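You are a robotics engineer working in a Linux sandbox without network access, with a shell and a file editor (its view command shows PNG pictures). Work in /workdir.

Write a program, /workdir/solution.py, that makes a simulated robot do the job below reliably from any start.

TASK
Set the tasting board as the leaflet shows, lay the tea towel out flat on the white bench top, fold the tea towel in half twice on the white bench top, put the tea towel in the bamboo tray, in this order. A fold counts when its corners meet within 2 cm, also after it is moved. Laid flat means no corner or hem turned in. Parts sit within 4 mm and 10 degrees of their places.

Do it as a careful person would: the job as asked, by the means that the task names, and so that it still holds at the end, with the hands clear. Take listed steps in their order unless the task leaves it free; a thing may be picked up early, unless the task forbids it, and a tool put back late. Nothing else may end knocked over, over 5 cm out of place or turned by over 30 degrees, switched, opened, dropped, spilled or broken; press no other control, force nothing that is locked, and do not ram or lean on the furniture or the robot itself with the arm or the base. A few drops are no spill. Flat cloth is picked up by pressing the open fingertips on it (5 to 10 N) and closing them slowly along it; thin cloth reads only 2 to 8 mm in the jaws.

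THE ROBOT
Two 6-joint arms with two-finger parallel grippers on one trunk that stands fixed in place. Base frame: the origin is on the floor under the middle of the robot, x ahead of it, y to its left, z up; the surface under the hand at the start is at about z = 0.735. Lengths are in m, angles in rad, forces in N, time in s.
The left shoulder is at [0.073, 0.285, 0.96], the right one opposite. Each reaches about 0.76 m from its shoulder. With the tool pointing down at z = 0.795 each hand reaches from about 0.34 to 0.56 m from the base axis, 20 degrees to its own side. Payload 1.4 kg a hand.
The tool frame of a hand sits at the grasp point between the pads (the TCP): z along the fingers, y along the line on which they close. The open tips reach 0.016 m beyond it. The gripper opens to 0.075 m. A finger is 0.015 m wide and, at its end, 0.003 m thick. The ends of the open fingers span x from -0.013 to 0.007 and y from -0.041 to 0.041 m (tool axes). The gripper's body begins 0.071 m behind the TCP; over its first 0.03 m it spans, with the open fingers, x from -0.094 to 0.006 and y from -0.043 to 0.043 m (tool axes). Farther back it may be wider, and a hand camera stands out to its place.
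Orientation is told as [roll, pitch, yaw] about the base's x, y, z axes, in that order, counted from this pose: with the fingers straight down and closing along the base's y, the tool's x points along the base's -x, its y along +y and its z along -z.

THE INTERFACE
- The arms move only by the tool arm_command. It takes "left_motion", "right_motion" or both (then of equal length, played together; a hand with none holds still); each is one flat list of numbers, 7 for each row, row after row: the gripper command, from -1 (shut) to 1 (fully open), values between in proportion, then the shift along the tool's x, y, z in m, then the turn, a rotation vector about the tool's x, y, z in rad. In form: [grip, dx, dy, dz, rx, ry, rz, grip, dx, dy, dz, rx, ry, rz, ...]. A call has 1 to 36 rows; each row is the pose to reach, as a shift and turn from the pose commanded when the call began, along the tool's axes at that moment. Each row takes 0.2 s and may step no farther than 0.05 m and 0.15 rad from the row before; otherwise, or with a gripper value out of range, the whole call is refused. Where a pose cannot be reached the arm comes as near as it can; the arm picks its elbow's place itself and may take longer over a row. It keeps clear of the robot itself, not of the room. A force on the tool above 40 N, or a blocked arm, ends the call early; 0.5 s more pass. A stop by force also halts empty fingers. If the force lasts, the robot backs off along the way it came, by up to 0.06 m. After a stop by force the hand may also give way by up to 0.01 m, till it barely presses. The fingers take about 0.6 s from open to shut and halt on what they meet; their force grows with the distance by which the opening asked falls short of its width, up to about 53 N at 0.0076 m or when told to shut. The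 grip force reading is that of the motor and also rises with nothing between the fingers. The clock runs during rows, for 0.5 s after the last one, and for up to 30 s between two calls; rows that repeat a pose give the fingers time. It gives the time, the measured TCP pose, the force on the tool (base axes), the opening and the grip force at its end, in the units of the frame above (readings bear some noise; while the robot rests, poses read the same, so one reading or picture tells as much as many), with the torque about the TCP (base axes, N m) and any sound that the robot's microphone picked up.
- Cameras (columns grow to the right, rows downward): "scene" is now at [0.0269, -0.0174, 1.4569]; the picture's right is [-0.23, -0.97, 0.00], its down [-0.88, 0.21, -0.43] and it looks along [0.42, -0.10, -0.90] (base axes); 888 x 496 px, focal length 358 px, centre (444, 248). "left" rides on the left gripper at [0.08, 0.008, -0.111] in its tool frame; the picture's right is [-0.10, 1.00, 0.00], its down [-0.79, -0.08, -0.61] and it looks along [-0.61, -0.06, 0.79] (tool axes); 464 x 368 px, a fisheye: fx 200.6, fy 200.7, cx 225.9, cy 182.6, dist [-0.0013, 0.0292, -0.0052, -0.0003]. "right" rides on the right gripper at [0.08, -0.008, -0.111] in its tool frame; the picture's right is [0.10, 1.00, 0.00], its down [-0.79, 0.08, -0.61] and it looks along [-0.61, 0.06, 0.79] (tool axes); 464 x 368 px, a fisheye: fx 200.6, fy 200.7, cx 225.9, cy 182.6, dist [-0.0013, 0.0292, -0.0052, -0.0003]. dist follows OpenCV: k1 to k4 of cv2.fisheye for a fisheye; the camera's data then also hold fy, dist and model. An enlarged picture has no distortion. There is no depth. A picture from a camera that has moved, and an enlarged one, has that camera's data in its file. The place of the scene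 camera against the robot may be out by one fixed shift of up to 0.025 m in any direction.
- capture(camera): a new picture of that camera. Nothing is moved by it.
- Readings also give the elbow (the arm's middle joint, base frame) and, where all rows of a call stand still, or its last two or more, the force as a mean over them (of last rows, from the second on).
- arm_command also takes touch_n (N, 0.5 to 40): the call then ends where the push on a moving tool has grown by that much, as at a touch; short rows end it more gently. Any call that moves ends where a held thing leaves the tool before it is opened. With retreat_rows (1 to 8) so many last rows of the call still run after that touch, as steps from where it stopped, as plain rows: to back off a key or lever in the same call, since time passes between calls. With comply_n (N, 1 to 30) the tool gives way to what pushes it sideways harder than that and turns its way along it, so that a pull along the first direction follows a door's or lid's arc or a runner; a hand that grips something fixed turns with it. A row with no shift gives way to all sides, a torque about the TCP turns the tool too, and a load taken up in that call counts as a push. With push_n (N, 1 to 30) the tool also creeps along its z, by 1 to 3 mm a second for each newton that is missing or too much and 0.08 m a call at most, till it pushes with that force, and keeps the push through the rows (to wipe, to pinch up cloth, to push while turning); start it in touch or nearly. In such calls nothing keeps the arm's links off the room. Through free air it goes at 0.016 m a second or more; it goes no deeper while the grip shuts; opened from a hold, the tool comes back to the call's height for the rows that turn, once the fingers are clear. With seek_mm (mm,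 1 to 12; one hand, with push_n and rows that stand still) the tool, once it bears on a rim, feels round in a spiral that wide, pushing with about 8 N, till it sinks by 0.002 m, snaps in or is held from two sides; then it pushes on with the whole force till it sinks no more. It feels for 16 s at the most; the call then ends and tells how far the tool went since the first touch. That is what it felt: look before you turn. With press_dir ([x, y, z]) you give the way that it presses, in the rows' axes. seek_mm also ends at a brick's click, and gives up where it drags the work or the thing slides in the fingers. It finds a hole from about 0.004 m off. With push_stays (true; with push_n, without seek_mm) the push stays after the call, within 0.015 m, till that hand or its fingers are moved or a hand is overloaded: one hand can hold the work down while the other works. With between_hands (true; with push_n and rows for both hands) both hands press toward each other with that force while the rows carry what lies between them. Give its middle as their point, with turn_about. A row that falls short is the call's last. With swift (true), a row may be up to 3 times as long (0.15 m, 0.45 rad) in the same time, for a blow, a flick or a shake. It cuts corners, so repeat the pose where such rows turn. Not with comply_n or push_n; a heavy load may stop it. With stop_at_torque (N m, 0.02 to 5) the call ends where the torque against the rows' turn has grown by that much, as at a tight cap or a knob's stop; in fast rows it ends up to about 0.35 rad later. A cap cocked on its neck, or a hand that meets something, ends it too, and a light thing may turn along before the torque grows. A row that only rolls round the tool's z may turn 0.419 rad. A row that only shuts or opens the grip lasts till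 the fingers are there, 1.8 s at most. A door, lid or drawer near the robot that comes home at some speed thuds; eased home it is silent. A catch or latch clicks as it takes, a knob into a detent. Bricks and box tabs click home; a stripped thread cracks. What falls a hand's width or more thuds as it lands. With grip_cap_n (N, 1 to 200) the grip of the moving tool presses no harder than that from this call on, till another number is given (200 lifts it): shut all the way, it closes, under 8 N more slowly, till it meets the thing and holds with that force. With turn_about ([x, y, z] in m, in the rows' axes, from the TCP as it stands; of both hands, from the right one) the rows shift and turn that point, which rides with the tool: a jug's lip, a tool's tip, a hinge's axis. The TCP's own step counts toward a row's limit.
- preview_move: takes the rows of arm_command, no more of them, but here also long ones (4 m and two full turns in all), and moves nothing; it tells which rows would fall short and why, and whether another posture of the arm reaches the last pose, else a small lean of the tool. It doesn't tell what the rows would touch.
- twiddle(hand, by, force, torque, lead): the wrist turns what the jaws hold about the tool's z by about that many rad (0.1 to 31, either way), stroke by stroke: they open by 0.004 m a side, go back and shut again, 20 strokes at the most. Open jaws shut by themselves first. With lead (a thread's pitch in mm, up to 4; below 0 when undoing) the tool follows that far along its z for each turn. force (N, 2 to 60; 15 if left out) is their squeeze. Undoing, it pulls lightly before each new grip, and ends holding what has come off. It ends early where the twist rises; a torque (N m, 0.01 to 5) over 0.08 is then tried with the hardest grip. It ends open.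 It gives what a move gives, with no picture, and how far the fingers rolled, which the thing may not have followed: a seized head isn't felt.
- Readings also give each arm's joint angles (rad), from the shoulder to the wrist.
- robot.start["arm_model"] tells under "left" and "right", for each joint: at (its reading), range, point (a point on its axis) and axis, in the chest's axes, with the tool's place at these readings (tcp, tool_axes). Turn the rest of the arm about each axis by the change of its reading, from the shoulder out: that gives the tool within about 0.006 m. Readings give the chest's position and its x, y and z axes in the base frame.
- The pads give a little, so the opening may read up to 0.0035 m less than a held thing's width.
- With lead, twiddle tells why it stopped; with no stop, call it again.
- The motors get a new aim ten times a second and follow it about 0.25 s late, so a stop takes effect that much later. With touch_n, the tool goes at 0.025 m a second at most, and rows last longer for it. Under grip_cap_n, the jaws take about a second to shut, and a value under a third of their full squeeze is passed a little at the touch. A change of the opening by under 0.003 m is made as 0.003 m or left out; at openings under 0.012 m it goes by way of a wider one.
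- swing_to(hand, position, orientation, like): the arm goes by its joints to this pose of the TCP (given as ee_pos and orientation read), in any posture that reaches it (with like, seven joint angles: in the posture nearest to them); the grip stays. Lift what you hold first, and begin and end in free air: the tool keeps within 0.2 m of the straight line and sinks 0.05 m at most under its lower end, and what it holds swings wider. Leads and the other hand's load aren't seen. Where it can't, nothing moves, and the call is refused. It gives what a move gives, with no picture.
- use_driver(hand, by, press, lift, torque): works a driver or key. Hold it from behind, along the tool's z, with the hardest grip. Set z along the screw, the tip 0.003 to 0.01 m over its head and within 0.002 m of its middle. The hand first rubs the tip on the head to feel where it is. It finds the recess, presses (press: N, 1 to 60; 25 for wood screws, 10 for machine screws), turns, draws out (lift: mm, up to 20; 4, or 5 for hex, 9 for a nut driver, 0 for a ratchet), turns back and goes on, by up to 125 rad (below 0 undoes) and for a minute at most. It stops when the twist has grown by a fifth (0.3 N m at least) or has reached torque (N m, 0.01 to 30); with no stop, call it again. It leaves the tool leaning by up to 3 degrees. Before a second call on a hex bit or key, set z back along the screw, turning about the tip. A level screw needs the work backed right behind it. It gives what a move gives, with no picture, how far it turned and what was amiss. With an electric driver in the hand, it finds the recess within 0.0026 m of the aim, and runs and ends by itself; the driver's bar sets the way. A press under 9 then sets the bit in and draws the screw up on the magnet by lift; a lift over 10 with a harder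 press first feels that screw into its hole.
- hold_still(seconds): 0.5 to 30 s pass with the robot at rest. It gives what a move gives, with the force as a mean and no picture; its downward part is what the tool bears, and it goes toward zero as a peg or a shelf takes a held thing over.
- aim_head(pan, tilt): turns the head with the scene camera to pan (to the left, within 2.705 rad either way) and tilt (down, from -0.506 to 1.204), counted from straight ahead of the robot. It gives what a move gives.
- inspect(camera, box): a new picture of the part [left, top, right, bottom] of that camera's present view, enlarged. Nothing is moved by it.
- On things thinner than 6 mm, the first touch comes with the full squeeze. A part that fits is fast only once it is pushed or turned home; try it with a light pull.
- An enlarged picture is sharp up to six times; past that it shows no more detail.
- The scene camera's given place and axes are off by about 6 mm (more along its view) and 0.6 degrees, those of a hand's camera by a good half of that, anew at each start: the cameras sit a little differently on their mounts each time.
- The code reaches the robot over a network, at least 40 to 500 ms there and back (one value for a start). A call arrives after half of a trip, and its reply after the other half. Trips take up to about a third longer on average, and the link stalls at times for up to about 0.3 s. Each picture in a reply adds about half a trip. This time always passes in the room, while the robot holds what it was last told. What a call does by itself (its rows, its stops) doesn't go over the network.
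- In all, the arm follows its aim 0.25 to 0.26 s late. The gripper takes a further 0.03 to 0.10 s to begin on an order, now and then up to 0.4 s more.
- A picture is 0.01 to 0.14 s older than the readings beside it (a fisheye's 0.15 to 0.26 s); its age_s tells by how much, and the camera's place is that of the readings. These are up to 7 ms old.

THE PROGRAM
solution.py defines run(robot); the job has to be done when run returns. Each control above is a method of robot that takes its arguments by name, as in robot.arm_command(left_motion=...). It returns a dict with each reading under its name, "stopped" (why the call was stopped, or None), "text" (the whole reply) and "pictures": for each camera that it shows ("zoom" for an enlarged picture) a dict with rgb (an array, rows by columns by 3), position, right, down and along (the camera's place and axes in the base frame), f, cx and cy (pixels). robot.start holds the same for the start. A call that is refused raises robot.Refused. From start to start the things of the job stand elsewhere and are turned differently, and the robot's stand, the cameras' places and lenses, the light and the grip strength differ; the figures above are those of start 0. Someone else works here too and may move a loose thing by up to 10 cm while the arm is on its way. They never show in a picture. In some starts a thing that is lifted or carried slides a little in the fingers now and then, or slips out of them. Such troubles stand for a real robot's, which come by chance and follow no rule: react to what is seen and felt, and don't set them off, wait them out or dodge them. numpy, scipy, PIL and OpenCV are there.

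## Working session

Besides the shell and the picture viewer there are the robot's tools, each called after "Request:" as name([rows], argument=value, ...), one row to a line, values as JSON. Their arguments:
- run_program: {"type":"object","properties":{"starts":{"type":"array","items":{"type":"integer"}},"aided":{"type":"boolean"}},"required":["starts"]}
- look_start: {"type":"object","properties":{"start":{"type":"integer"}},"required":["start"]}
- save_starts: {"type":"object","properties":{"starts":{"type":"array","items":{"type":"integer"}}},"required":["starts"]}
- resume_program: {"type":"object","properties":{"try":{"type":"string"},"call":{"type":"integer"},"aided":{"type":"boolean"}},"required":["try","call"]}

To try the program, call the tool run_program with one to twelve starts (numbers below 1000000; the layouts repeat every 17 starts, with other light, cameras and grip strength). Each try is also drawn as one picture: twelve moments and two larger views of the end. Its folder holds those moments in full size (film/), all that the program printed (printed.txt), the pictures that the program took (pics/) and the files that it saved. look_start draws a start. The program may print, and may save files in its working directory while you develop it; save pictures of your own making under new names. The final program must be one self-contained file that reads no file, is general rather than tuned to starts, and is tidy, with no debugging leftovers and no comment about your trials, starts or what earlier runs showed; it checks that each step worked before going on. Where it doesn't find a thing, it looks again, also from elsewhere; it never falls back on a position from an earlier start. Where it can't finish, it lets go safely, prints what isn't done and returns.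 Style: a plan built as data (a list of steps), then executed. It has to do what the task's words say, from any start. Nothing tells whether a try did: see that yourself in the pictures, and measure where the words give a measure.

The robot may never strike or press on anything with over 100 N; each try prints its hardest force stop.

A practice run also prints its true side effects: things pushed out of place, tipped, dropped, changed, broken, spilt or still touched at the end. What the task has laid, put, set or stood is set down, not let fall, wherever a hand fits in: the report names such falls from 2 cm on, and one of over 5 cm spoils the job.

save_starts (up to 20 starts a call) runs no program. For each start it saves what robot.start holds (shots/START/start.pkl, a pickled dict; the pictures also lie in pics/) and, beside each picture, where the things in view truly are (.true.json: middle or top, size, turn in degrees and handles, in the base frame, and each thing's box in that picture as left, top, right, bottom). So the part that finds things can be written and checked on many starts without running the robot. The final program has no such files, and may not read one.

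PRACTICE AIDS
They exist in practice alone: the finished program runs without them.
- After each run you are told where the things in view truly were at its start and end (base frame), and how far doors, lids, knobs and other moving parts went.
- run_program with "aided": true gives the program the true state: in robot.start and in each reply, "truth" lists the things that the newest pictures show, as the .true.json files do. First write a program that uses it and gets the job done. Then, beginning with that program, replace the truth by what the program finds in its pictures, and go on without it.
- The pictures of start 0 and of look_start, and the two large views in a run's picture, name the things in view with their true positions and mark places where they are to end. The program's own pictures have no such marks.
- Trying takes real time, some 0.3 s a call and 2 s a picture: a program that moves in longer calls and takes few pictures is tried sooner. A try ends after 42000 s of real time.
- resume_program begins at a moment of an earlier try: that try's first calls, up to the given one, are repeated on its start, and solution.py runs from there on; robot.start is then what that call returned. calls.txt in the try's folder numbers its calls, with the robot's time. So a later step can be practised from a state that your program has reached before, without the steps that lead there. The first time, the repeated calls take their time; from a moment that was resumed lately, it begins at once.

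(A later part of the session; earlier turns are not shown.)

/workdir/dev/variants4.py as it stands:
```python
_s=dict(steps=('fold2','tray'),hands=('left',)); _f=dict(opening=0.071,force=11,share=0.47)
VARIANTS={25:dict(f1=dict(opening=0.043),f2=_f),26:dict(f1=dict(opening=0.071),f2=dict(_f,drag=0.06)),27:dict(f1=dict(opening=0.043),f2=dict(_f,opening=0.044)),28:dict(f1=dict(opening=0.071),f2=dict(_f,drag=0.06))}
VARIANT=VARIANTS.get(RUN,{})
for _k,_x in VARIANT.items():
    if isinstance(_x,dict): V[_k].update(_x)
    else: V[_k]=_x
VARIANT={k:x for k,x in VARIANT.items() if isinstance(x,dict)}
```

```bash
cd /workdir; ls; ls src dev; wc -l src/*.py dev/x5.py dev/variants4.py
```

```text
dev
mont.py
pics
runs
shots
solution.py
src
src_v2
start0
dev:
__pycache__
big.py
brief.sh
build.py
cams.py
collect1.py
d7.pkl
fitk.py
hook.py
k0.py
layouts.py
lib.py
mock.py
mock4.py
nips.py
pin.pkl
pin.py
raw.py
rig0.py
rounds.py
show.py
t1.py
t10.py
t11.py
t12.py
t13.py
t14.py
t15.py
t16.py
t17.py
t18.py
t19.py
t2.py
t20.py
t21.py
t22.py
t3.py
t4.py
t5.py
t6.py
t7.py
t8.py
t9.py
tops.py
variants.py
variants4.py
x1.py
x2.py
x3.py
x4.py
x5.py

src:
a_base.py
b_arm.py
c_view.py
d_space.py
d_things.py
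e_find.py
f_world.py
g_tea.py
h_cloth.py
i_hands.py
j_towel.py
z_plan.py
   108 src/a_base.py
   276 src/b_arm.py
   267 src/c_view.py
   105 src/d_space.py
   117 src/d_things.py
   182 src/e_find.py
   214 src/f_world.py
   285 src/g_tea.py
   114 src/h_cloth.py
   224 src/i_hands.py
   329 src/j_towel.py
    62 src/z_plan.py
   102 dev/x5.py
     7 dev/variants4.py
  2392 total
```

```bash
cd /workdir; cat dev/x5.py dev/variants4.py dev/hook.py dev/build.py
```

```text
import os
RUN=int(os.path.basename(os.getcwd())[:3]) if os.path.basename(os.getcwd())[:3].isdigit() else 0
H=np.pi/2
V=dict(force=7.0,rows=12,aim=0.005,press=5.0,back=0.0,
  f1=dict(dir=np.pi,opening=0.05,tilt=0.8,end=0.005,drag=0.03,force=7.0,goal=0.39,iron=0,hang=0.025,open=0.012,out=0.045),
  f2=dict(dir=H,opening=0.055,tilt=0.8,end=0.007,drag=0.03,force=7.0,share=0.3,iron=0,hang=0.04,open=0.014,out=0.045,keep=False),
  tr=dict(high=0.05,tilt=0.8,open=0.03,end=0.007,deeper=0.0,low=0.001))
exec(open('/workdir/dev/variants4.py').read())
def report(tag):
    t=_towel()
    if t:
        C=np.array(t['own_corners']); print(tag,t.get('lies_open'),t['top_z'],(np.sort(norm(C[:,None]-C)[np.triu_indices(4,1)])*1000).round().astype(int))
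def pics(job,hands):
    for hand in hands: dbg('pic',hand,job.hand_view(hand) and 0)
def go_held(job,pinches,start,stages,pace=0.02):
    """stages: point, turn, tilt vector"""
    ways={h:[] for h in pinches}
    for point,turn,tilt in stages:
        spin=rot(UP*turn)
        step=along(job,{h:[point+spin@at(e.nip.spot-start[:2],0)] for h,e in pinches.items()},{h:rot(tilt)@spin@e.tool.R for h,e in pinches.items()})
        ways={h:w+step[h] for h,w in ways.items()}
    haul(job,ways,pace=pace)
def slip_out(job,hands,u,P):
    rig=job.rig
    go={h:rig.pose(h).R[:,1]*np.clip(rig.pose(h).R[2,1]/0.2,-1,1)*P['open']/2 for h in hands}
    push_on(rig,{h:[rig.pose(h).shifted(go[h])] for h in hands},opening=P['open'],pace=0.004)
    rig.grip(hands,P['open'],rows=3); dbg('TRUE','opened')
    push_on(rig,{h:[job.over(h,rig.pose(h).shifted(P['out']*u),rig.pose(h).p[2]+0.006,0.02)] for h in hands},pace=0.01)
    dbg('TRUE','out'); pics(job,hands)
def crease_fold(job,cloth,pinches,ends,layers,goal,turn,u,P):
    V['force']=P['force']; start=at(np.mean([e.nip.spot for e in pinches.values()],0),BENCH_Z)
    L=TOWEL_SIDE/2-P['opening']/2; axis=np.cross(UP,u); o=np.zeros(3); t=axis*P['tilt']
    pinch(job,cloth,pinches,0.2,layers)
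    top=start+UP*(L+P['hang'])
    go_held(job,pinches,start,[(start+(top-start)*k,0,o) for k in (0.3,0.65,1)]); dbg('TRUE','hung'); pics(job,pinches)
    goal=at(goal,BENCH_Z); D=P['drag']
    pts=[goal-b*u+z*UP for b,z in ((L+D+0.04,L+P['hang']),(L+D+0.02,L+0.004),(L+D-0.03,L-0.03),(0.45*L+D,0.45*L),(0.12*L+D,0.1*L+P['end']),(D*0.8,P['end']+0.002),(0,P['end']))]
    go_held(job,pinches,start,[(top+(pts[0]-top)*k,turn*k,o) for k in (0.33,0.66,1)])
    job.rig.grip(pinches,0.0,rows=3)
    go_held(job,pinches,start,[(p,turn,t*k) for p,k in zip(pts[1:],(0.1,0.3,0.75,1,1,1))],pace=0.015); dbg('TRUE','laid'); pics(job,pinches)
    dbg('axes',*[job.rig.pose(h).R[:,2].round(2).tolist() for h in pinches])
    job.grasp={h:job.rig.pose(h) for h in pinches}
    job.folds=[(rot(UP*turn)@at(f,0))[:2] for f in job.folds]+[-u[:2]]
    if not P.get('keep'): slip_out(job,pinches,u,P)
def iron(job,hand,spots,way):
    for spot in spots:
        p=plan_pinches(job,{hand:[Nip(spot,way,0.04,0.0)]})
        if not p: continue
        tool=p[hand].tool
        if norm(job.rig.pose(hand).p-tool.p)>0.12: job.come_to({hand:tool.shifted(0.04*UP)},0.04)
        push_on(job.rig,{hand:[tool.shifted(0.04*UP),tool.shifted(0.002*UP)]},pace=0.012,force=-7*UP)
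        push_on(job.rig,{hand:[tool.shifted(0.04*UP)]}); dbg('TRUE','ironed')
def fold1(job):
    P=V['f1']; cloth=look_at_towel(job); quad=cloth.quad()
    ends=max(midlines(quad),key=lambda e:abs(unit(e[1]-e[0])@across(heading(P['dir']))))
    pinches=crease_pinches(job,ends,P['opening'])
    if not pinches: raise Trouble('out of reach')
    u=across(unit(ends[1]-ends[0])); u=at(u*np.sign(u@heading(P['dir'])),0); job.folds=[]
    goal=[P['goal'],np.mean(ends,0)[1]+P.get('dy',0)]
    crease_fold(job,cloth,pinches,ends,1,goal,0.0,u,P); lift_off(job,pinches)
    cloth=look_at_towel(job,2); dbg('FOLD1',sides_of(cloth.quad()))
    if P['iron']:
        report('before iron'); q=cloth.quad(); i=int(np.argmax((q+np.roll(q,-1,0))@u[:2])); a,b=q[i],q[(i+1)%4]
        iron(job,'left',[a+(b-a)*k-0.008*u[:2] for k in np.linspace(0.1,0.9,P['iron'])],unit(b-a)); look_at_towel(job,2)
def fold2(job):
    P=V['f2']; cloth=look_at_towel(job,2); quad=cloth.quad()
    if not job.folds: job.folds=[-heading(V['f1']['dir'])]
    ends=midlines(quad)[0]; line=unit(ends[1]-ends[0]); line=line*np.sign(line@job.folds[0])
    hem=max(ends,key=lambda e:e@line); spot=hem-P['share']*TOWEL_SIDE/2*line
    pinches=plan_pinches(job,{'left':[Nip(spot,across(line),P['opening'],0.0)]})
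    if not pinches: raise Trouble('out of reach')
    u=across(line); u=at(u*np.sign(u@heading(P['dir'])),0)
    x=job.tray.p[0]+(0.5-P['share'])*TOWEL_SIDE/2*line[0]
    goal=[x,job.tray.p[1]-TRAY_HALF[1]-0.125]; job.side=(0.5-P['share'])*TOWEL_SIDE/2*line
    crease_fold(job,cloth,pinches,ends,2,goal,0.0,u,P); job.pinches=pinches
    dbg('pic','scene',job.rig.zoom('scene',job.rig.look('scene'),at(goal,BENCH_Z)-0.05*u+0.14*np.concatenate([np.eye(3),-np.eye(3)])) and 0); dbg('TRUE','look2')
def tray(job):
    P=V['tr']; rig=job.rig; hand='left'; pose=job.grasp[hand]; u=-at(job.folds[-1],0)
    if not V['f2']['keep']:
        side=pose.R[:,1]*np.sign(pose.R[2,1]); low=pose.shifted(UP*(BENCH_Z+P['low']-tips_of(pose)[2])+P['deeper']*-u); wide=low.shifted(side*P['open']/2)
        push_on(rig,{hand:[wide.shifted(0.04*u+0.004*UP),wide.shifted(0.035*u),wide.shifted(-0.005*u)]},opening=None,pace=0.01) if rig.grip([hand],P['open'],rows=2) is None else 0
        dbg('TRUE','round'); pics(job,[hand])
        push_on(rig,{hand:[low.shifted(0.003*UP)]},opening=0.0,pace=0.003); rig.grip([hand],0.0,rows=3); dbg('TRUE','shut'); pics(job,[hand])
    pinches=job.pinches; start=at(pinches[hand].nip.spot,BENCH_Z); now=tips_of(rig.pose(hand)); t=np.cross(UP,u)*P['tilt']
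    way=max((at(heading(job.tray.yaw+k*H),0) for k in range(4)),key=lambda w:w@u); turn=wrap(bearing(way)-bearing(u)); t2=rot(UP*turn)@t
    goal=at(job.tray.p[:2]+job.side,TRAY_FLOOR_Z+P['end'])+way*(TOWEL_SIDE/4-V['f2']['opening']/2+0.004)
    rim=at(goal-0.17*way,BENCH_Z+P['high'])
    go_held(job,pinches,start,[(now+(rim-now)*[0.4,0.4,0.7],turn/2,(t+t2)/2),(rim,turn,t2),(rim+0.09*way,turn,t2)],pace=0.012); dbg('TRUE','rim'); pics(job,[hand])
    go_held(job,pinches,start,[(goal-0.03*way+0.015*UP,turn,t2),(goal,turn,t2)],pace=0.012); dbg('TRUE','laid'); pics(job,[hand])
    slip_out(job,pinches,unit(way+0.6*UP),dict(V['f2'],out=0.0)); push_on(rig,{hand:[rig.pose(hand).shifted(0.02*way+0.012*UP),rig.pose(hand).shifted(0.035*way+0.04*UP)]},pace=0.01)
    lift_off(job,pinches); look_at_towel(job,4)
def main(robot):
    job=Job(robot); dbg('V',RUN,V); print('run',RUN,VARIANT)
    job.survey()
    for hand in V.get('hands',SIDES):
        for _ in range(2):
            with contextlib.suppress(Trouble): tune(job,hand)
    job.place=choose_place(job)
    for action in [globals()[n] for n in V.get('steps',('fold1','fold2','tray'))]:
        dbg('STEP',action.__name__)
        ok=carry_out(job,Step(action.__name__,action,(),1)); report(action.__name__)
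        if not ok: break
_s=dict(steps=('fold2','tray'),hands=('left',)); _f=dict(opening=0.071,force=11,share=0.47)
VARIANTS={25:dict(f1=dict(opening=0.043),f2=_f),26:dict(f1=dict(opening=0.071),f2=dict(_f,drag=0.06)),27:dict(f1=dict(opening=0.043),f2=dict(_f,opening=0.044)),28:dict(f1=dict(opening=0.071),f2=dict(_f,drag=0.06))}
VARIANT=VARIANTS.get(RUN,{})
for _k,_x in VARIANT.items():
    if isinstance(_x,dict): V[_k].update(_x)
    else: V[_k]=_x
VARIANT={k:x for k,x in VARIANT.items() if isinstance(x,dict)}
import time as _time, pickle as _pickle, traceback as _tb
np.set_printoptions(precision=3,suppress=True,linewidth=200)
_log=open('dbg.txt','w'); _S=dict(n=0,rig=None,t0=_time.time(),views=[])
def _towel():
    t=[x for x in _S.get('truth') or [] if x['name']=='tea towel' and 'own_corners' in x]; return t[0] if t else None
def dbg(*a):
    if a and isinstance(a[0],str) and a[0]=='TRUE':
        t=_towel(); r=_S['rig']
        if not t: return
        C=np.array(t['own_corners']); _S.setdefault('marks',[]).append(dict(n=_S['n'],tag=a[1],C=C,open=t.get('lies_open'),top=t['top_z'],tools={h:tuple(r.pose(h)) for h in SIDES},w={h:r.width(h) for h in SIDES}))
        a=a+(t.get('lies_open'),t['top_z'],(C*1000).round().astype(int).tolist(),*[(h[0],(tips_of(r.pose(h))*1000).round().astype(int).tolist(),round(r.width(h)*1000,1)) for h in SIDES if r.pose(h).p[0]>0.1])
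    r=_S['rig']; t=r.state.get('clock',0) if r else 0
    print(f"{_S['n']:4d} {t:6.1f}",*[np.round(x,4) if isinstance(x,(float,np.ndarray,np.floating)) else x for x in a],file=_log,flush=True)
_call=Rig.call
def _c(self,tool,**k):
    _S['rig']=self; r=_call(self,tool,**k); _S['n']+=1
    if tool=='arm_command':
        _S.setdefault('calls',[]).append(dict(n=_S['n'],k=k,aim={h:tuple(self.aim[h]) for h in SIDES},st={a:b for a,b in r.items() if a not in('pictures','truth')}))
        if r['stopped'] or 'out of reach' in r['text']: dbg('STOP',(r['stopped'] or '')[:80],*[(h[0],self.pose(h).p.round(3).tolist(),r[h+'_contact_force']) for h in SIDES],'gap %.3f'%arms_gap({h:self.reading(h) for h in SIDES},hand_balls(0.03)))
    if r.get('truth') is not None: _S['truth']=r['truth']
    return r
Rig.call=_c
_view=Rig.view
def _v(self,camera,picture,white=None):
    v=_view(self,camera,picture,white)
    _S['views'].append(dict(n=_S['n'],cam=camera,pic={k:(cv2.imencode('.png',x)[1] if k=='rgb' else x) for k,x in picture.items()},white=v.white,pose=tuple(v.pose),truth=_S.get('truth'),tools={h:tuple(self.pose(h)) for h in SIDES},state={k:x for k,x in self.state.items() if k not in('pictures','text','truth','arm_model')}))
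    return v
Rig.view=_v
_print=print
def print(*a,**k):
    if 'file' not in k:
        dbg('PRINT',*a)
        if str(a[0]).startswith('lay the towel out flat:'): return
    _print(*a,**k)
_run=run
def run(robot):
    try: globals().get('main',_run)(robot)
    except Exception:
        dbg(_tb.format_exc()); _print(_tb.format_exc()[-600:])
    finally:
        _pickle.dump(_S['views'],open('views.pkl','wb')); _pickle.dump(_S.get('marks',[]),open('marks.pkl','wb')); _pickle.dump(_S.get('calls',[]),open('calls.pkl','wb')); _print('real',int(_time.time()-_S['t0']),'clock',_S['rig'].state.get('clock'),'calls',_S['n'])
"""build.py [final | extra.py ...]: joins src/ into solution.py"""
import sys,glob,re
src='\n\n'.join(open(f).read() for f in sorted(glob.glob('/workdir/src/*.py')))
if sys.argv[1:]==['final']:
    src=re.sub(r'(?m)^ *(else:\n *)?dbg\(.*\n(?= *\S|\n)',lambda m:'',src) if False else src
    src=re.sub(r'(?m)^( *)else:\n\1    dbg\(.*\n(?!\1    )','',src)
    src=re.sub(r'(?m)^ *dbg\(.*\n','',src)
else:
    src+='\n\n'+open('/workdir/dev/hook.py').read()+''.join('\n\n'+open(f).read() for f in sys.argv[1:])
compile(src,'solution.py','exec')
open('/workdir/solution.py','w').write(src); print(len(src.splitlines()),'lines')

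import ast as _ast, collections as _c
_t=_ast.parse(''.join(open(f).read()+'\n' for f in sorted(__import__('glob').glob('/workdir/src/*.py'))))
_n=[x.name for x in _t.body if isinstance(x,(_ast.FunctionDef,_ast.ClassDef))]+[t.id for x in _t.body if isinstance(x,_ast.Assign) for T in x.targets for t in _ast.walk(T) if isinstance(t,_ast.Name)]
_d=[k for k,v in _c.Counter(_n).items() if v>1]
assert not _d,('DUPLICATE NAMES',_d)
```

```bash
cd /workdir/src; cat a_base.py b_arm.py
```

```text
"""Sets the tasting board, then spreads, folds and puts away the tea towel."""
import contextlib
import itertools
import math
import re
from collections import namedtuple

import cv2
import numpy as np
from scipy import ndimage
from scipy.spatial.transform import Rotation

# ---------------------------------------------------------------- geometry

UP = np.array([0.0, 0.0, 1.0])
TOOL_DOWN = np.diag([-1.0, 1.0, -1.0])
BENCH_Z = 0.735


class Trouble(Exception):
    """A step can't go on as it is."""


class Pose(namedtuple("Pose", "p R")):
    """A place and axes; a @ b chains two poses, a(points) maps points."""

    def __matmul__(self, other):
        return Pose(self.p + self.R @ other.p, self.R @ other.R)

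    def __call__(self, points):
        return np.asarray(points, float) @ self.R.T + self.p

    def inverse(self):
        return Pose(-self.R.T @ self.p, self.R.T)

    def shifted(self, by):
        return Pose(self.p + by, self.R)

    def at_height(self, z):
        return Pose(at(self.p, z), self.R)

    def toward(self, other, share):
        return Pose(self.p + share * (other.p - self.p), self.R @ rot(share * rotvec(self.R.T @ other.R)))

    @property
    def yaw(self):
        return bearing(self.R[:, 0])


def norm(v):
    return np.linalg.norm(v, axis=-1)


def unit(v):
    v = np.asarray(v, float)
    return v / np.maximum(norm(v), 1e-12)[..., None]


def at(xy, z):
    return np.array([xy[0], xy[1], z], float)


def lifted(xy, z):
    xy = np.asarray(xy, float)[..., :2]
    return np.concatenate([xy, np.broadcast_to(z, xy.shape[:-1])[..., None]], -1)


def rot(v):
    return cv2.Rodrigues(np.asarray(v, float))[0]


def rotvec(R):
    return Rotation.from_matrix(R).as_rotvec()


def turn_between(a, b):
    """The smallest rotation that takes direction a to direction b."""
    axis = np.cross(a, b)
    return rot(unit(axis) * math.atan2(norm(axis), a @ b))


def wrap(angle):
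    return (angle + np.pi) % (2 * np.pi) - np.pi


def heading(angle):
    return np.stack([np.cos(angle), np.sin(angle)], -1)


def bearing(v):
    return math.atan2(v[1], v[0])


def across(v):
    return np.array([-v[1], v[0]])


def upright(p, yaw=0.0):
    return Pose(np.asarray(p, float), rot(UP * yaw))


def tool_axes(yaw, lean=0.0, roll=0.0):
    """Fingers down, then leaning forward toward the heading yaw."""
    return rot(UP * yaw) @ rot([0, -lean, 0]) @ rot([roll, 0, 0]) @ TOOL_DOWN


def floats(values):
    return [float(v) for v in values]
# ---------------------------------------------------------------- the arms

SIDES = {"left": 1.0, "right": -1.0}
OTHER = {"left": "right", "right": "left"}
JOINT_LOW = np.array([-2.583, -1.536, 0.035, -1.536, 0.035, -2.059])
JOINT_HIGH = np.array([3.019, 2.059, 3.054, 1.536, 3.107, 2.059])
JOINT_STIFFNESS = np.array([80.0, 80.0, 80.0, 10.0, 10.0, 10.0])
JOINT_DRAG = np.array([0.004, 0.013, 0.011, 0.007, 0.006, 0.006])  # how far friction holds a joint back
UPPER_ARM, FOREARM, FOREARM_BEND = 0.264, math.hypot(0.06, 0.245), math.atan2(0.06, 0.245)
FULL_OPENING, TIP = 0.075, 0.016
# Balls (x, y, z, radius) in the tool's axes that the robot keeps off its own body.
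HULL = np.array([[0.083, 0, -0.135, 0.019], [-0.011, 0.039, -0.045, 0.03], [-0.011, -0.039, -0.045, 0.03],
                 [-0.07, 0.017, -0.079, 0.05], [-0.07, -0.017, -0.079, 0.05], [-0.044, 0, -0.168, 0.059]])


def shoulder(hand):
    return np.array([0.06, 0.3 * SIDES[hand], 0.96])


def joints_for(hand, pose):
    """The elbow-up joint angles for a pose of the tool; out of reach, those of the stretched arm."""
    side, x, z = SIDES[hand], pose.R[:, 0], pose.R[:, 2]
    wrist = pose.p - 0.1664 * z - 0.044 * x - shoulder(hand)
    swing = bearing(wrist)
    c, s = math.cos(swing), math.sin(swing)
    pitch = math.atan2(z[0] * c + z[1] * s, z[2]) % (2 * math.pi)
    out = wrist[0] * c + wrist[1] * s - 0.074 * math.sin(pitch) - 0.02
    up = wrist[2] - 0.074 * math.cos(pitch)
    cosine = (out * out + up * up - UPPER_ARM ** 2 - FOREARM ** 2) / (2 * UPPER_ARM * FOREARM)
    bend = math.acos(min(max(cosine, -1), 1))
    lift = math.atan2(out, up) - math.atan2(FOREARM * math.sin(bend), UPPER_ARM + FOREARM * math.cos(bend))
    elbow = bend + FOREARM_BEND
    axis = np.array([c * math.cos(pitch), s * math.cos(pitch), -math.sin(pitch)])
    return np.array([-side * swing, lift, elbow, wrap(pitch - lift - elbow),
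                     math.acos(min(max(side * (z[0] * s - z[1] * c), -1), 1)),
                     side * math.atan2(axis @ pose.R[:, 1], axis @ x)])


def slack(hand, pose):
    """How easily an arm takes a pose: 0 at the end of its reach or of a joint's range, 1 and more with ease."""
    q = joints_for(hand, pose)
    spare = (UPPER_ARM + FOREARM) * (1 - math.cos((q[2] - FOREARM_BEND) / 2))
    return min((q - JOINT_LOW).min() / 0.2, (JOINT_HIGH - q).min() / 0.2, (spare - 0.004) / 0.03)


def body_gap(hand, pose):
    """How far a hand is from where the robot would stop it short of its base or the arm's mount."""
    points = pose(HULL[:, :3])
    outside = np.abs(points - [0, 0, 0.5]) - [0.16, 0.43, 0.372]
    base = norm(np.maximum(outside, 0)) + np.minimum(outside.max(-1), 0)
    mount = np.hypot(norm((points - shoulder(hand))[:, :2]), np.maximum(points[:, 2] - 1.0, 0)) - 0.059
    return (np.minimum(base, mount) - HULL[:, 3]).min()


def arm_at(hand, q):
    """The tool's pose, the joints' places and the joints' axes at these angles."""
    s = SIDES[hand]
    points = np.array([[0.06, 0.3 * s, 0.92], [0.08, 0.3 * s, 0.96], [0.08, 0.3 * s, 1.224], [0.02, 0.3 * s, 1.469],
                       [0.02, 0.3 * s, 1.543], [0.02, 0.3 * s, 1.543], [0.064, 0.1336 * s, 1.543]])
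    axes = np.array([[0, 0, -s], [0, 1, 0], [0, 1, 0], [0, 1, 0], [-s, 0, 0], [0, 1, 0]])
    R = np.array([[1, 0, 0], [0, 0, -s], [0, s, 0]])
    for j in range(6):
        turn = rot(axes[j] * q[j])
        points[j + 1:] = (points[j + 1:] - points[j]) @ turn.T + points[j]
        axes[j + 1:] = axes[j + 1:] @ turn.T
        R = turn @ R
    return Pose(points[6], R), points[:6], axes


def wrist_axes(hand, pose):
    """The directions about which the wrist's three joints turn the tool."""
    z = pose.R[:, 2]
    pitch = at(across(heading(bearing(pose([-0.044, 0, -0.1664]) - shoulder(hand)))), 0)
    return np.array([pitch, unit(np.cross(pitch, z)), z])


def wind_up(hand, q, force):
    """The joints' extra lead that makes the tool press with this force."""
    tool, points, axes = arm_at(hand, q)
    return np.cross(axes, tool.p - points) @ force / JOINT_STIFFNESS


def rows_between(a, b, pace, turn):
    return max(1, math.ceil(norm(b.p - a.p) / pace), math.ceil(norm(rotvec(a.R.T @ b.R)) / turn))


class Stopped(Trouble):
    """The robot ended a move early."""


class Rig:
    """The robot, with moves that make up for the friction in its soft joints and for its readings' errors.

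    Poses are as the scene camera has the room; readings and aims are as the robot has them."""

    def __init__(self, robot):
        self.robot = robot
        self.state = dict(robot.start)
        self.aim = {hand: self.reading(hand) for hand in SIDES}
        self.opening = {hand: self.width(hand) for hand in SIDES}
        self.drag = {hand: np.zeros(6) for hand in SIDES}
        self.offset = {hand: np.zeros(3) for hand in SIDES}
        self.twist = {hand: np.zeros(3) for hand in SIDES}
        self.friction = {hand: JOINT_DRAG for hand in SIDES}
        self.camera_shift = {camera: np.zeros(3) for camera in ("scene", *SIDES)}

    def call(self, tool, **arguments):
        try:
            reply = getattr(self.robot, tool)(**arguments)
        except self.robot.Refused as refusal:
            raise Trouble(f"{tool} was refused: {refusal}") from None
        self.state.update(reply)
        return reply

    def reading(self, hand):
        turn = Rotation.from_euler("xyz", self.state[hand + "_orientation"]).as_matrix()
        return Pose(np.array(self.state[hand + "_ee_pos"], float), turn @ TOOL_DOWN)

    def wrist_error(self, hand, reading):
        return rot(self.twist[hand] @ wrist_axes(hand, reading))

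    def pose(self, hand):
        reading = self.reading(hand)
        return Pose(reading.p + self.offset[hand], self.wrist_error(hand, reading) @ reading.R)

    def as_read(self, hand, pose):
        reading = pose
        for _ in range(2):
            reading = Pose(pose.p - self.offset[hand], self.wrist_error(hand, reading).T @ pose.R)
        return reading

    def slack(self, hand, pose):
        pose = self.as_read(hand, pose)
        return min(slack(hand, pose), (body_gap(hand, pose) - 0.012) / 0.015)

    def can_go(self, routes):
        """Whether the robot would take the hands through these poses together."""
        legs, motions = max(map(len, routes.values())), {}
        for hand, way in routes.items():
            poses = [way[min(leg, len(way) - 1)] for leg in np.unique(np.linspace(0, legs - 1, 36).round().astype(int))]
            steps = [self.aim[hand].inverse() @ self.as_read(hand, pose) for pose in poses]
            motions[hand + "_motion"] = floats(v for step in steps for v in (0.0, *step.p, *rotvec(step.R)))
        try:
            return "fall short" not in self.robot.preview_move(**motions)["text"]
        except self.robot.Refused:
            return True

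    def width(self, hand):
        return self.state[hand + "_gripper_width"]

    def elbow_up(self, hand):
        """Whether the arm stands in the posture that the moves here reckon with."""
        angles = np.delete(self.state[hand + "_joint angles"], 2)
        return np.abs(angles - joints_for(hand, self.reading(hand))).max() < 0.15

    def lead(self, hand):
        return joints_for(hand, self.aim[hand]) - joints_for(hand, self.reading(hand))

    def view(self, camera, picture, white=None):
        view = View(picture, white, self.camera_shift[camera])
        if camera in SIDES:
            view.pose = self.pose(camera) @ self.reading(camera).inverse() @ view.pose
        return view

    def look(self, camera):
        if camera in SIDES:
            self.call("hold_still", seconds=0.5)
        return self.view(camera, self.call("capture", camera=camera)["pictures"][camera])

    def zoom(self, camera, view, points):
        reply = self.call("inspect", camera=camera, box=view.box_round(points))
        return self.view(camera, reply["pictures"]["zoom"], view.white)

    def shift_camera(self, camera, views, by):
        """Corrects a camera's given place, for these views and from now on."""
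        self.camera_shift[camera] = self.camera_shift[camera] + views[0].pose.R.T @ by
        for view in views:
            view.pose = view.pose.shifted(by)

    def register(self, hand, views, seen, known):
        """Corrects a hand's pose and its camera's views so that a thing seen by it is where it is known to be."""
        change = known @ seen.inverse()
        tool, reading = change @ self.pose(hand), self.reading(hand)
        self.offset[hand] = tool.p - reading.p
        self.twist[hand] = np.linalg.solve(wrist_axes(hand, reading).T, rotvec(tool.R @ reading.R.T))
        for view in views:
            view.pose = change @ view.pose

    def swing(self, hand, pose):
        pose = self.as_read(hand, pose)
        angles = Rotation.from_matrix(pose.R @ TOOL_DOWN).as_euler("xyz")
        like = np.insert(joints_for(hand, pose), 2, 0.0)
        reply = self.call("swing_to", hand=hand, position=floats(pose.p), orientation=floats(angles), like=floats(like))
        self.aim[hand] = self.reading(hand) if reply["stopped"] else pose
        self.drag[hand] = np.clip(self.lead(hand), -JOINT_DRAG, JOINT_DRAG)
        if reply["stopped"]:
            raise Stopped(reply["stopped"])

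    def play(self, rows, **options):
        """Sends rows of (aim, opening) to one hand or both."""
        for first in range(0, len(next(iter(rows.values()))), 36):
            part = {hand: rows[hand][first:first + 36] for hand in rows}
            motions = {}
            for hand in rows:
                steps = [(self.aim[hand].inverse() @ aim, opening) for aim, opening in part[hand]]
                motions[hand + "_motion"] = floats(
                    v for step, opening in steps
                    for v in (np.clip(2 * opening / FULL_OPENING - 1, -1, 1), *step.p, *rotvec(step.R)))
            reply = self.call("arm_command", **motions, **options)
            short = re.search(r"\w+ hand out of reach[^\n]*", reply["text"])
            for hand in rows:
                self.aim[hand], self.opening[hand] = part[hand][-1]
                if reply["stopped"] or short:
                    self.aim[hand] = self.reading(hand)
            if reply["stopped"] or short:
                raise Stopped(reply["stopped"] or short.group(0))

    def move(self, routes, opening=None, pace=0.03, turn=0.11, force=None):
        """Takes hands from where they are through poses; at the last they press with force, if one is given."""
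        legs = range(max(map(len, routes.values())))
        routes = {hand: [self.reading(hand)] + [self.as_read(hand, way[min(leg, len(way) - 1)]) for leg in legs]
                  for hand, way in routes.items()}
        counts = [max(rows_between(*way[leg:leg + 2], pace, turn) for way in routes.values()) for leg in legs]
        rows = {}
        for hand, way in routes.items():
            poses = [way[leg].toward(way[leg + 1], (k + 1) / counts[leg]) for leg in legs for k in range(counts[leg])]
            q, drag, aims = joints_for(hand, way[0]), self.drag[hand], []
            for pose in poses:
                last, q = q, joints_for(hand, pose)
                drag = np.clip(drag + 8 * (q - last), -JOINT_DRAG, JOINT_DRAG)
                aims.append(self.ahead(hand, pose, drag))
            if force is not None:
                aims.append(self.ahead(hand, poses[-1], drag + wind_up(hand, q, force)))
            self.drag[hand] = drag
            goal = self.opening[hand] if opening is None else opening
            rows[hand] = list(zip(aims, np.linspace(self.opening[hand], goal, len(aims) + 1)[1:]))
        self.play(self.spaced(rows))

    @staticmethod
    def ahead(hand, pose, lead):
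        """The aim that lies ahead of a pose by these joint angles."""
        q = joints_for(hand, pose)
        return arm_at(hand, q + lead)[0] @ (arm_at(hand, q)[0].inverse() @ pose)

    def spaced(self, rows):
        """The rows, with more put in where a step would be too long."""
        result, last = {hand: [] for hand in rows}, {hand: self.aim[hand] for hand in rows}
        for row in zip(*rows.values()):
            count = max(rows_between(last[hand], aim, 0.049, 0.148) for hand, (aim, _) in zip(rows, row))
            for hand, (aim, opening) in zip(rows, row):
                result[hand] += [(last[hand].toward(aim, (k + 1) / count), opening) for k in range(count)]
                last[hand] = aim
        return result

    def settle(self, hand, pose, sink=False):
        """Backs a hand off and brings it down onto a pose close by; with sink, it only goes on down.

        Each joint turns the same way every time, so that its friction and play repeat."""
        pose = self.as_read(hand, pose)
        rise = joints_for(hand, pose.shifted(0.007 * UP)) - joints_for(hand, pose)
        way = np.where(rise < -1e-5, -1.0, 1.0)
        lead, back = -way * self.friction[hand], rise + 0.006 * way
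        if sink:
            aims = [self.ahead(hand, self.reading(hand).toward(pose, share), lead) for share in (0.25, 0.5, 0.75, 1)]
        else:
            leads = [back + 1.5 * way * JOINT_DRAG] * 2 + [lead + share * back for share in (1, 0.6, 0.3, 0)]
            aims = [self.ahead(hand, pose, each) for each in leads]
        self.play(self.spaced({hand: [(aim, self.opening[hand]) for aim in aims]}))
        self.drag[hand] = -way * JOINT_DRAG
        if not sink:
            felt = np.clip(-way * self.lead(hand), -JOINT_DRAG, 3 * JOINT_DRAG)
            self.friction[hand] = 0.35 * self.friction[hand] + 0.65 * felt

    def grip(self, hands, opening, rows=1, **options):
        self.play({hand: [(self.aim[hand], w) for w in np.linspace(self.opening[hand], opening, rows + 1)[1:]]
                   for hand in hands}, **options)
```

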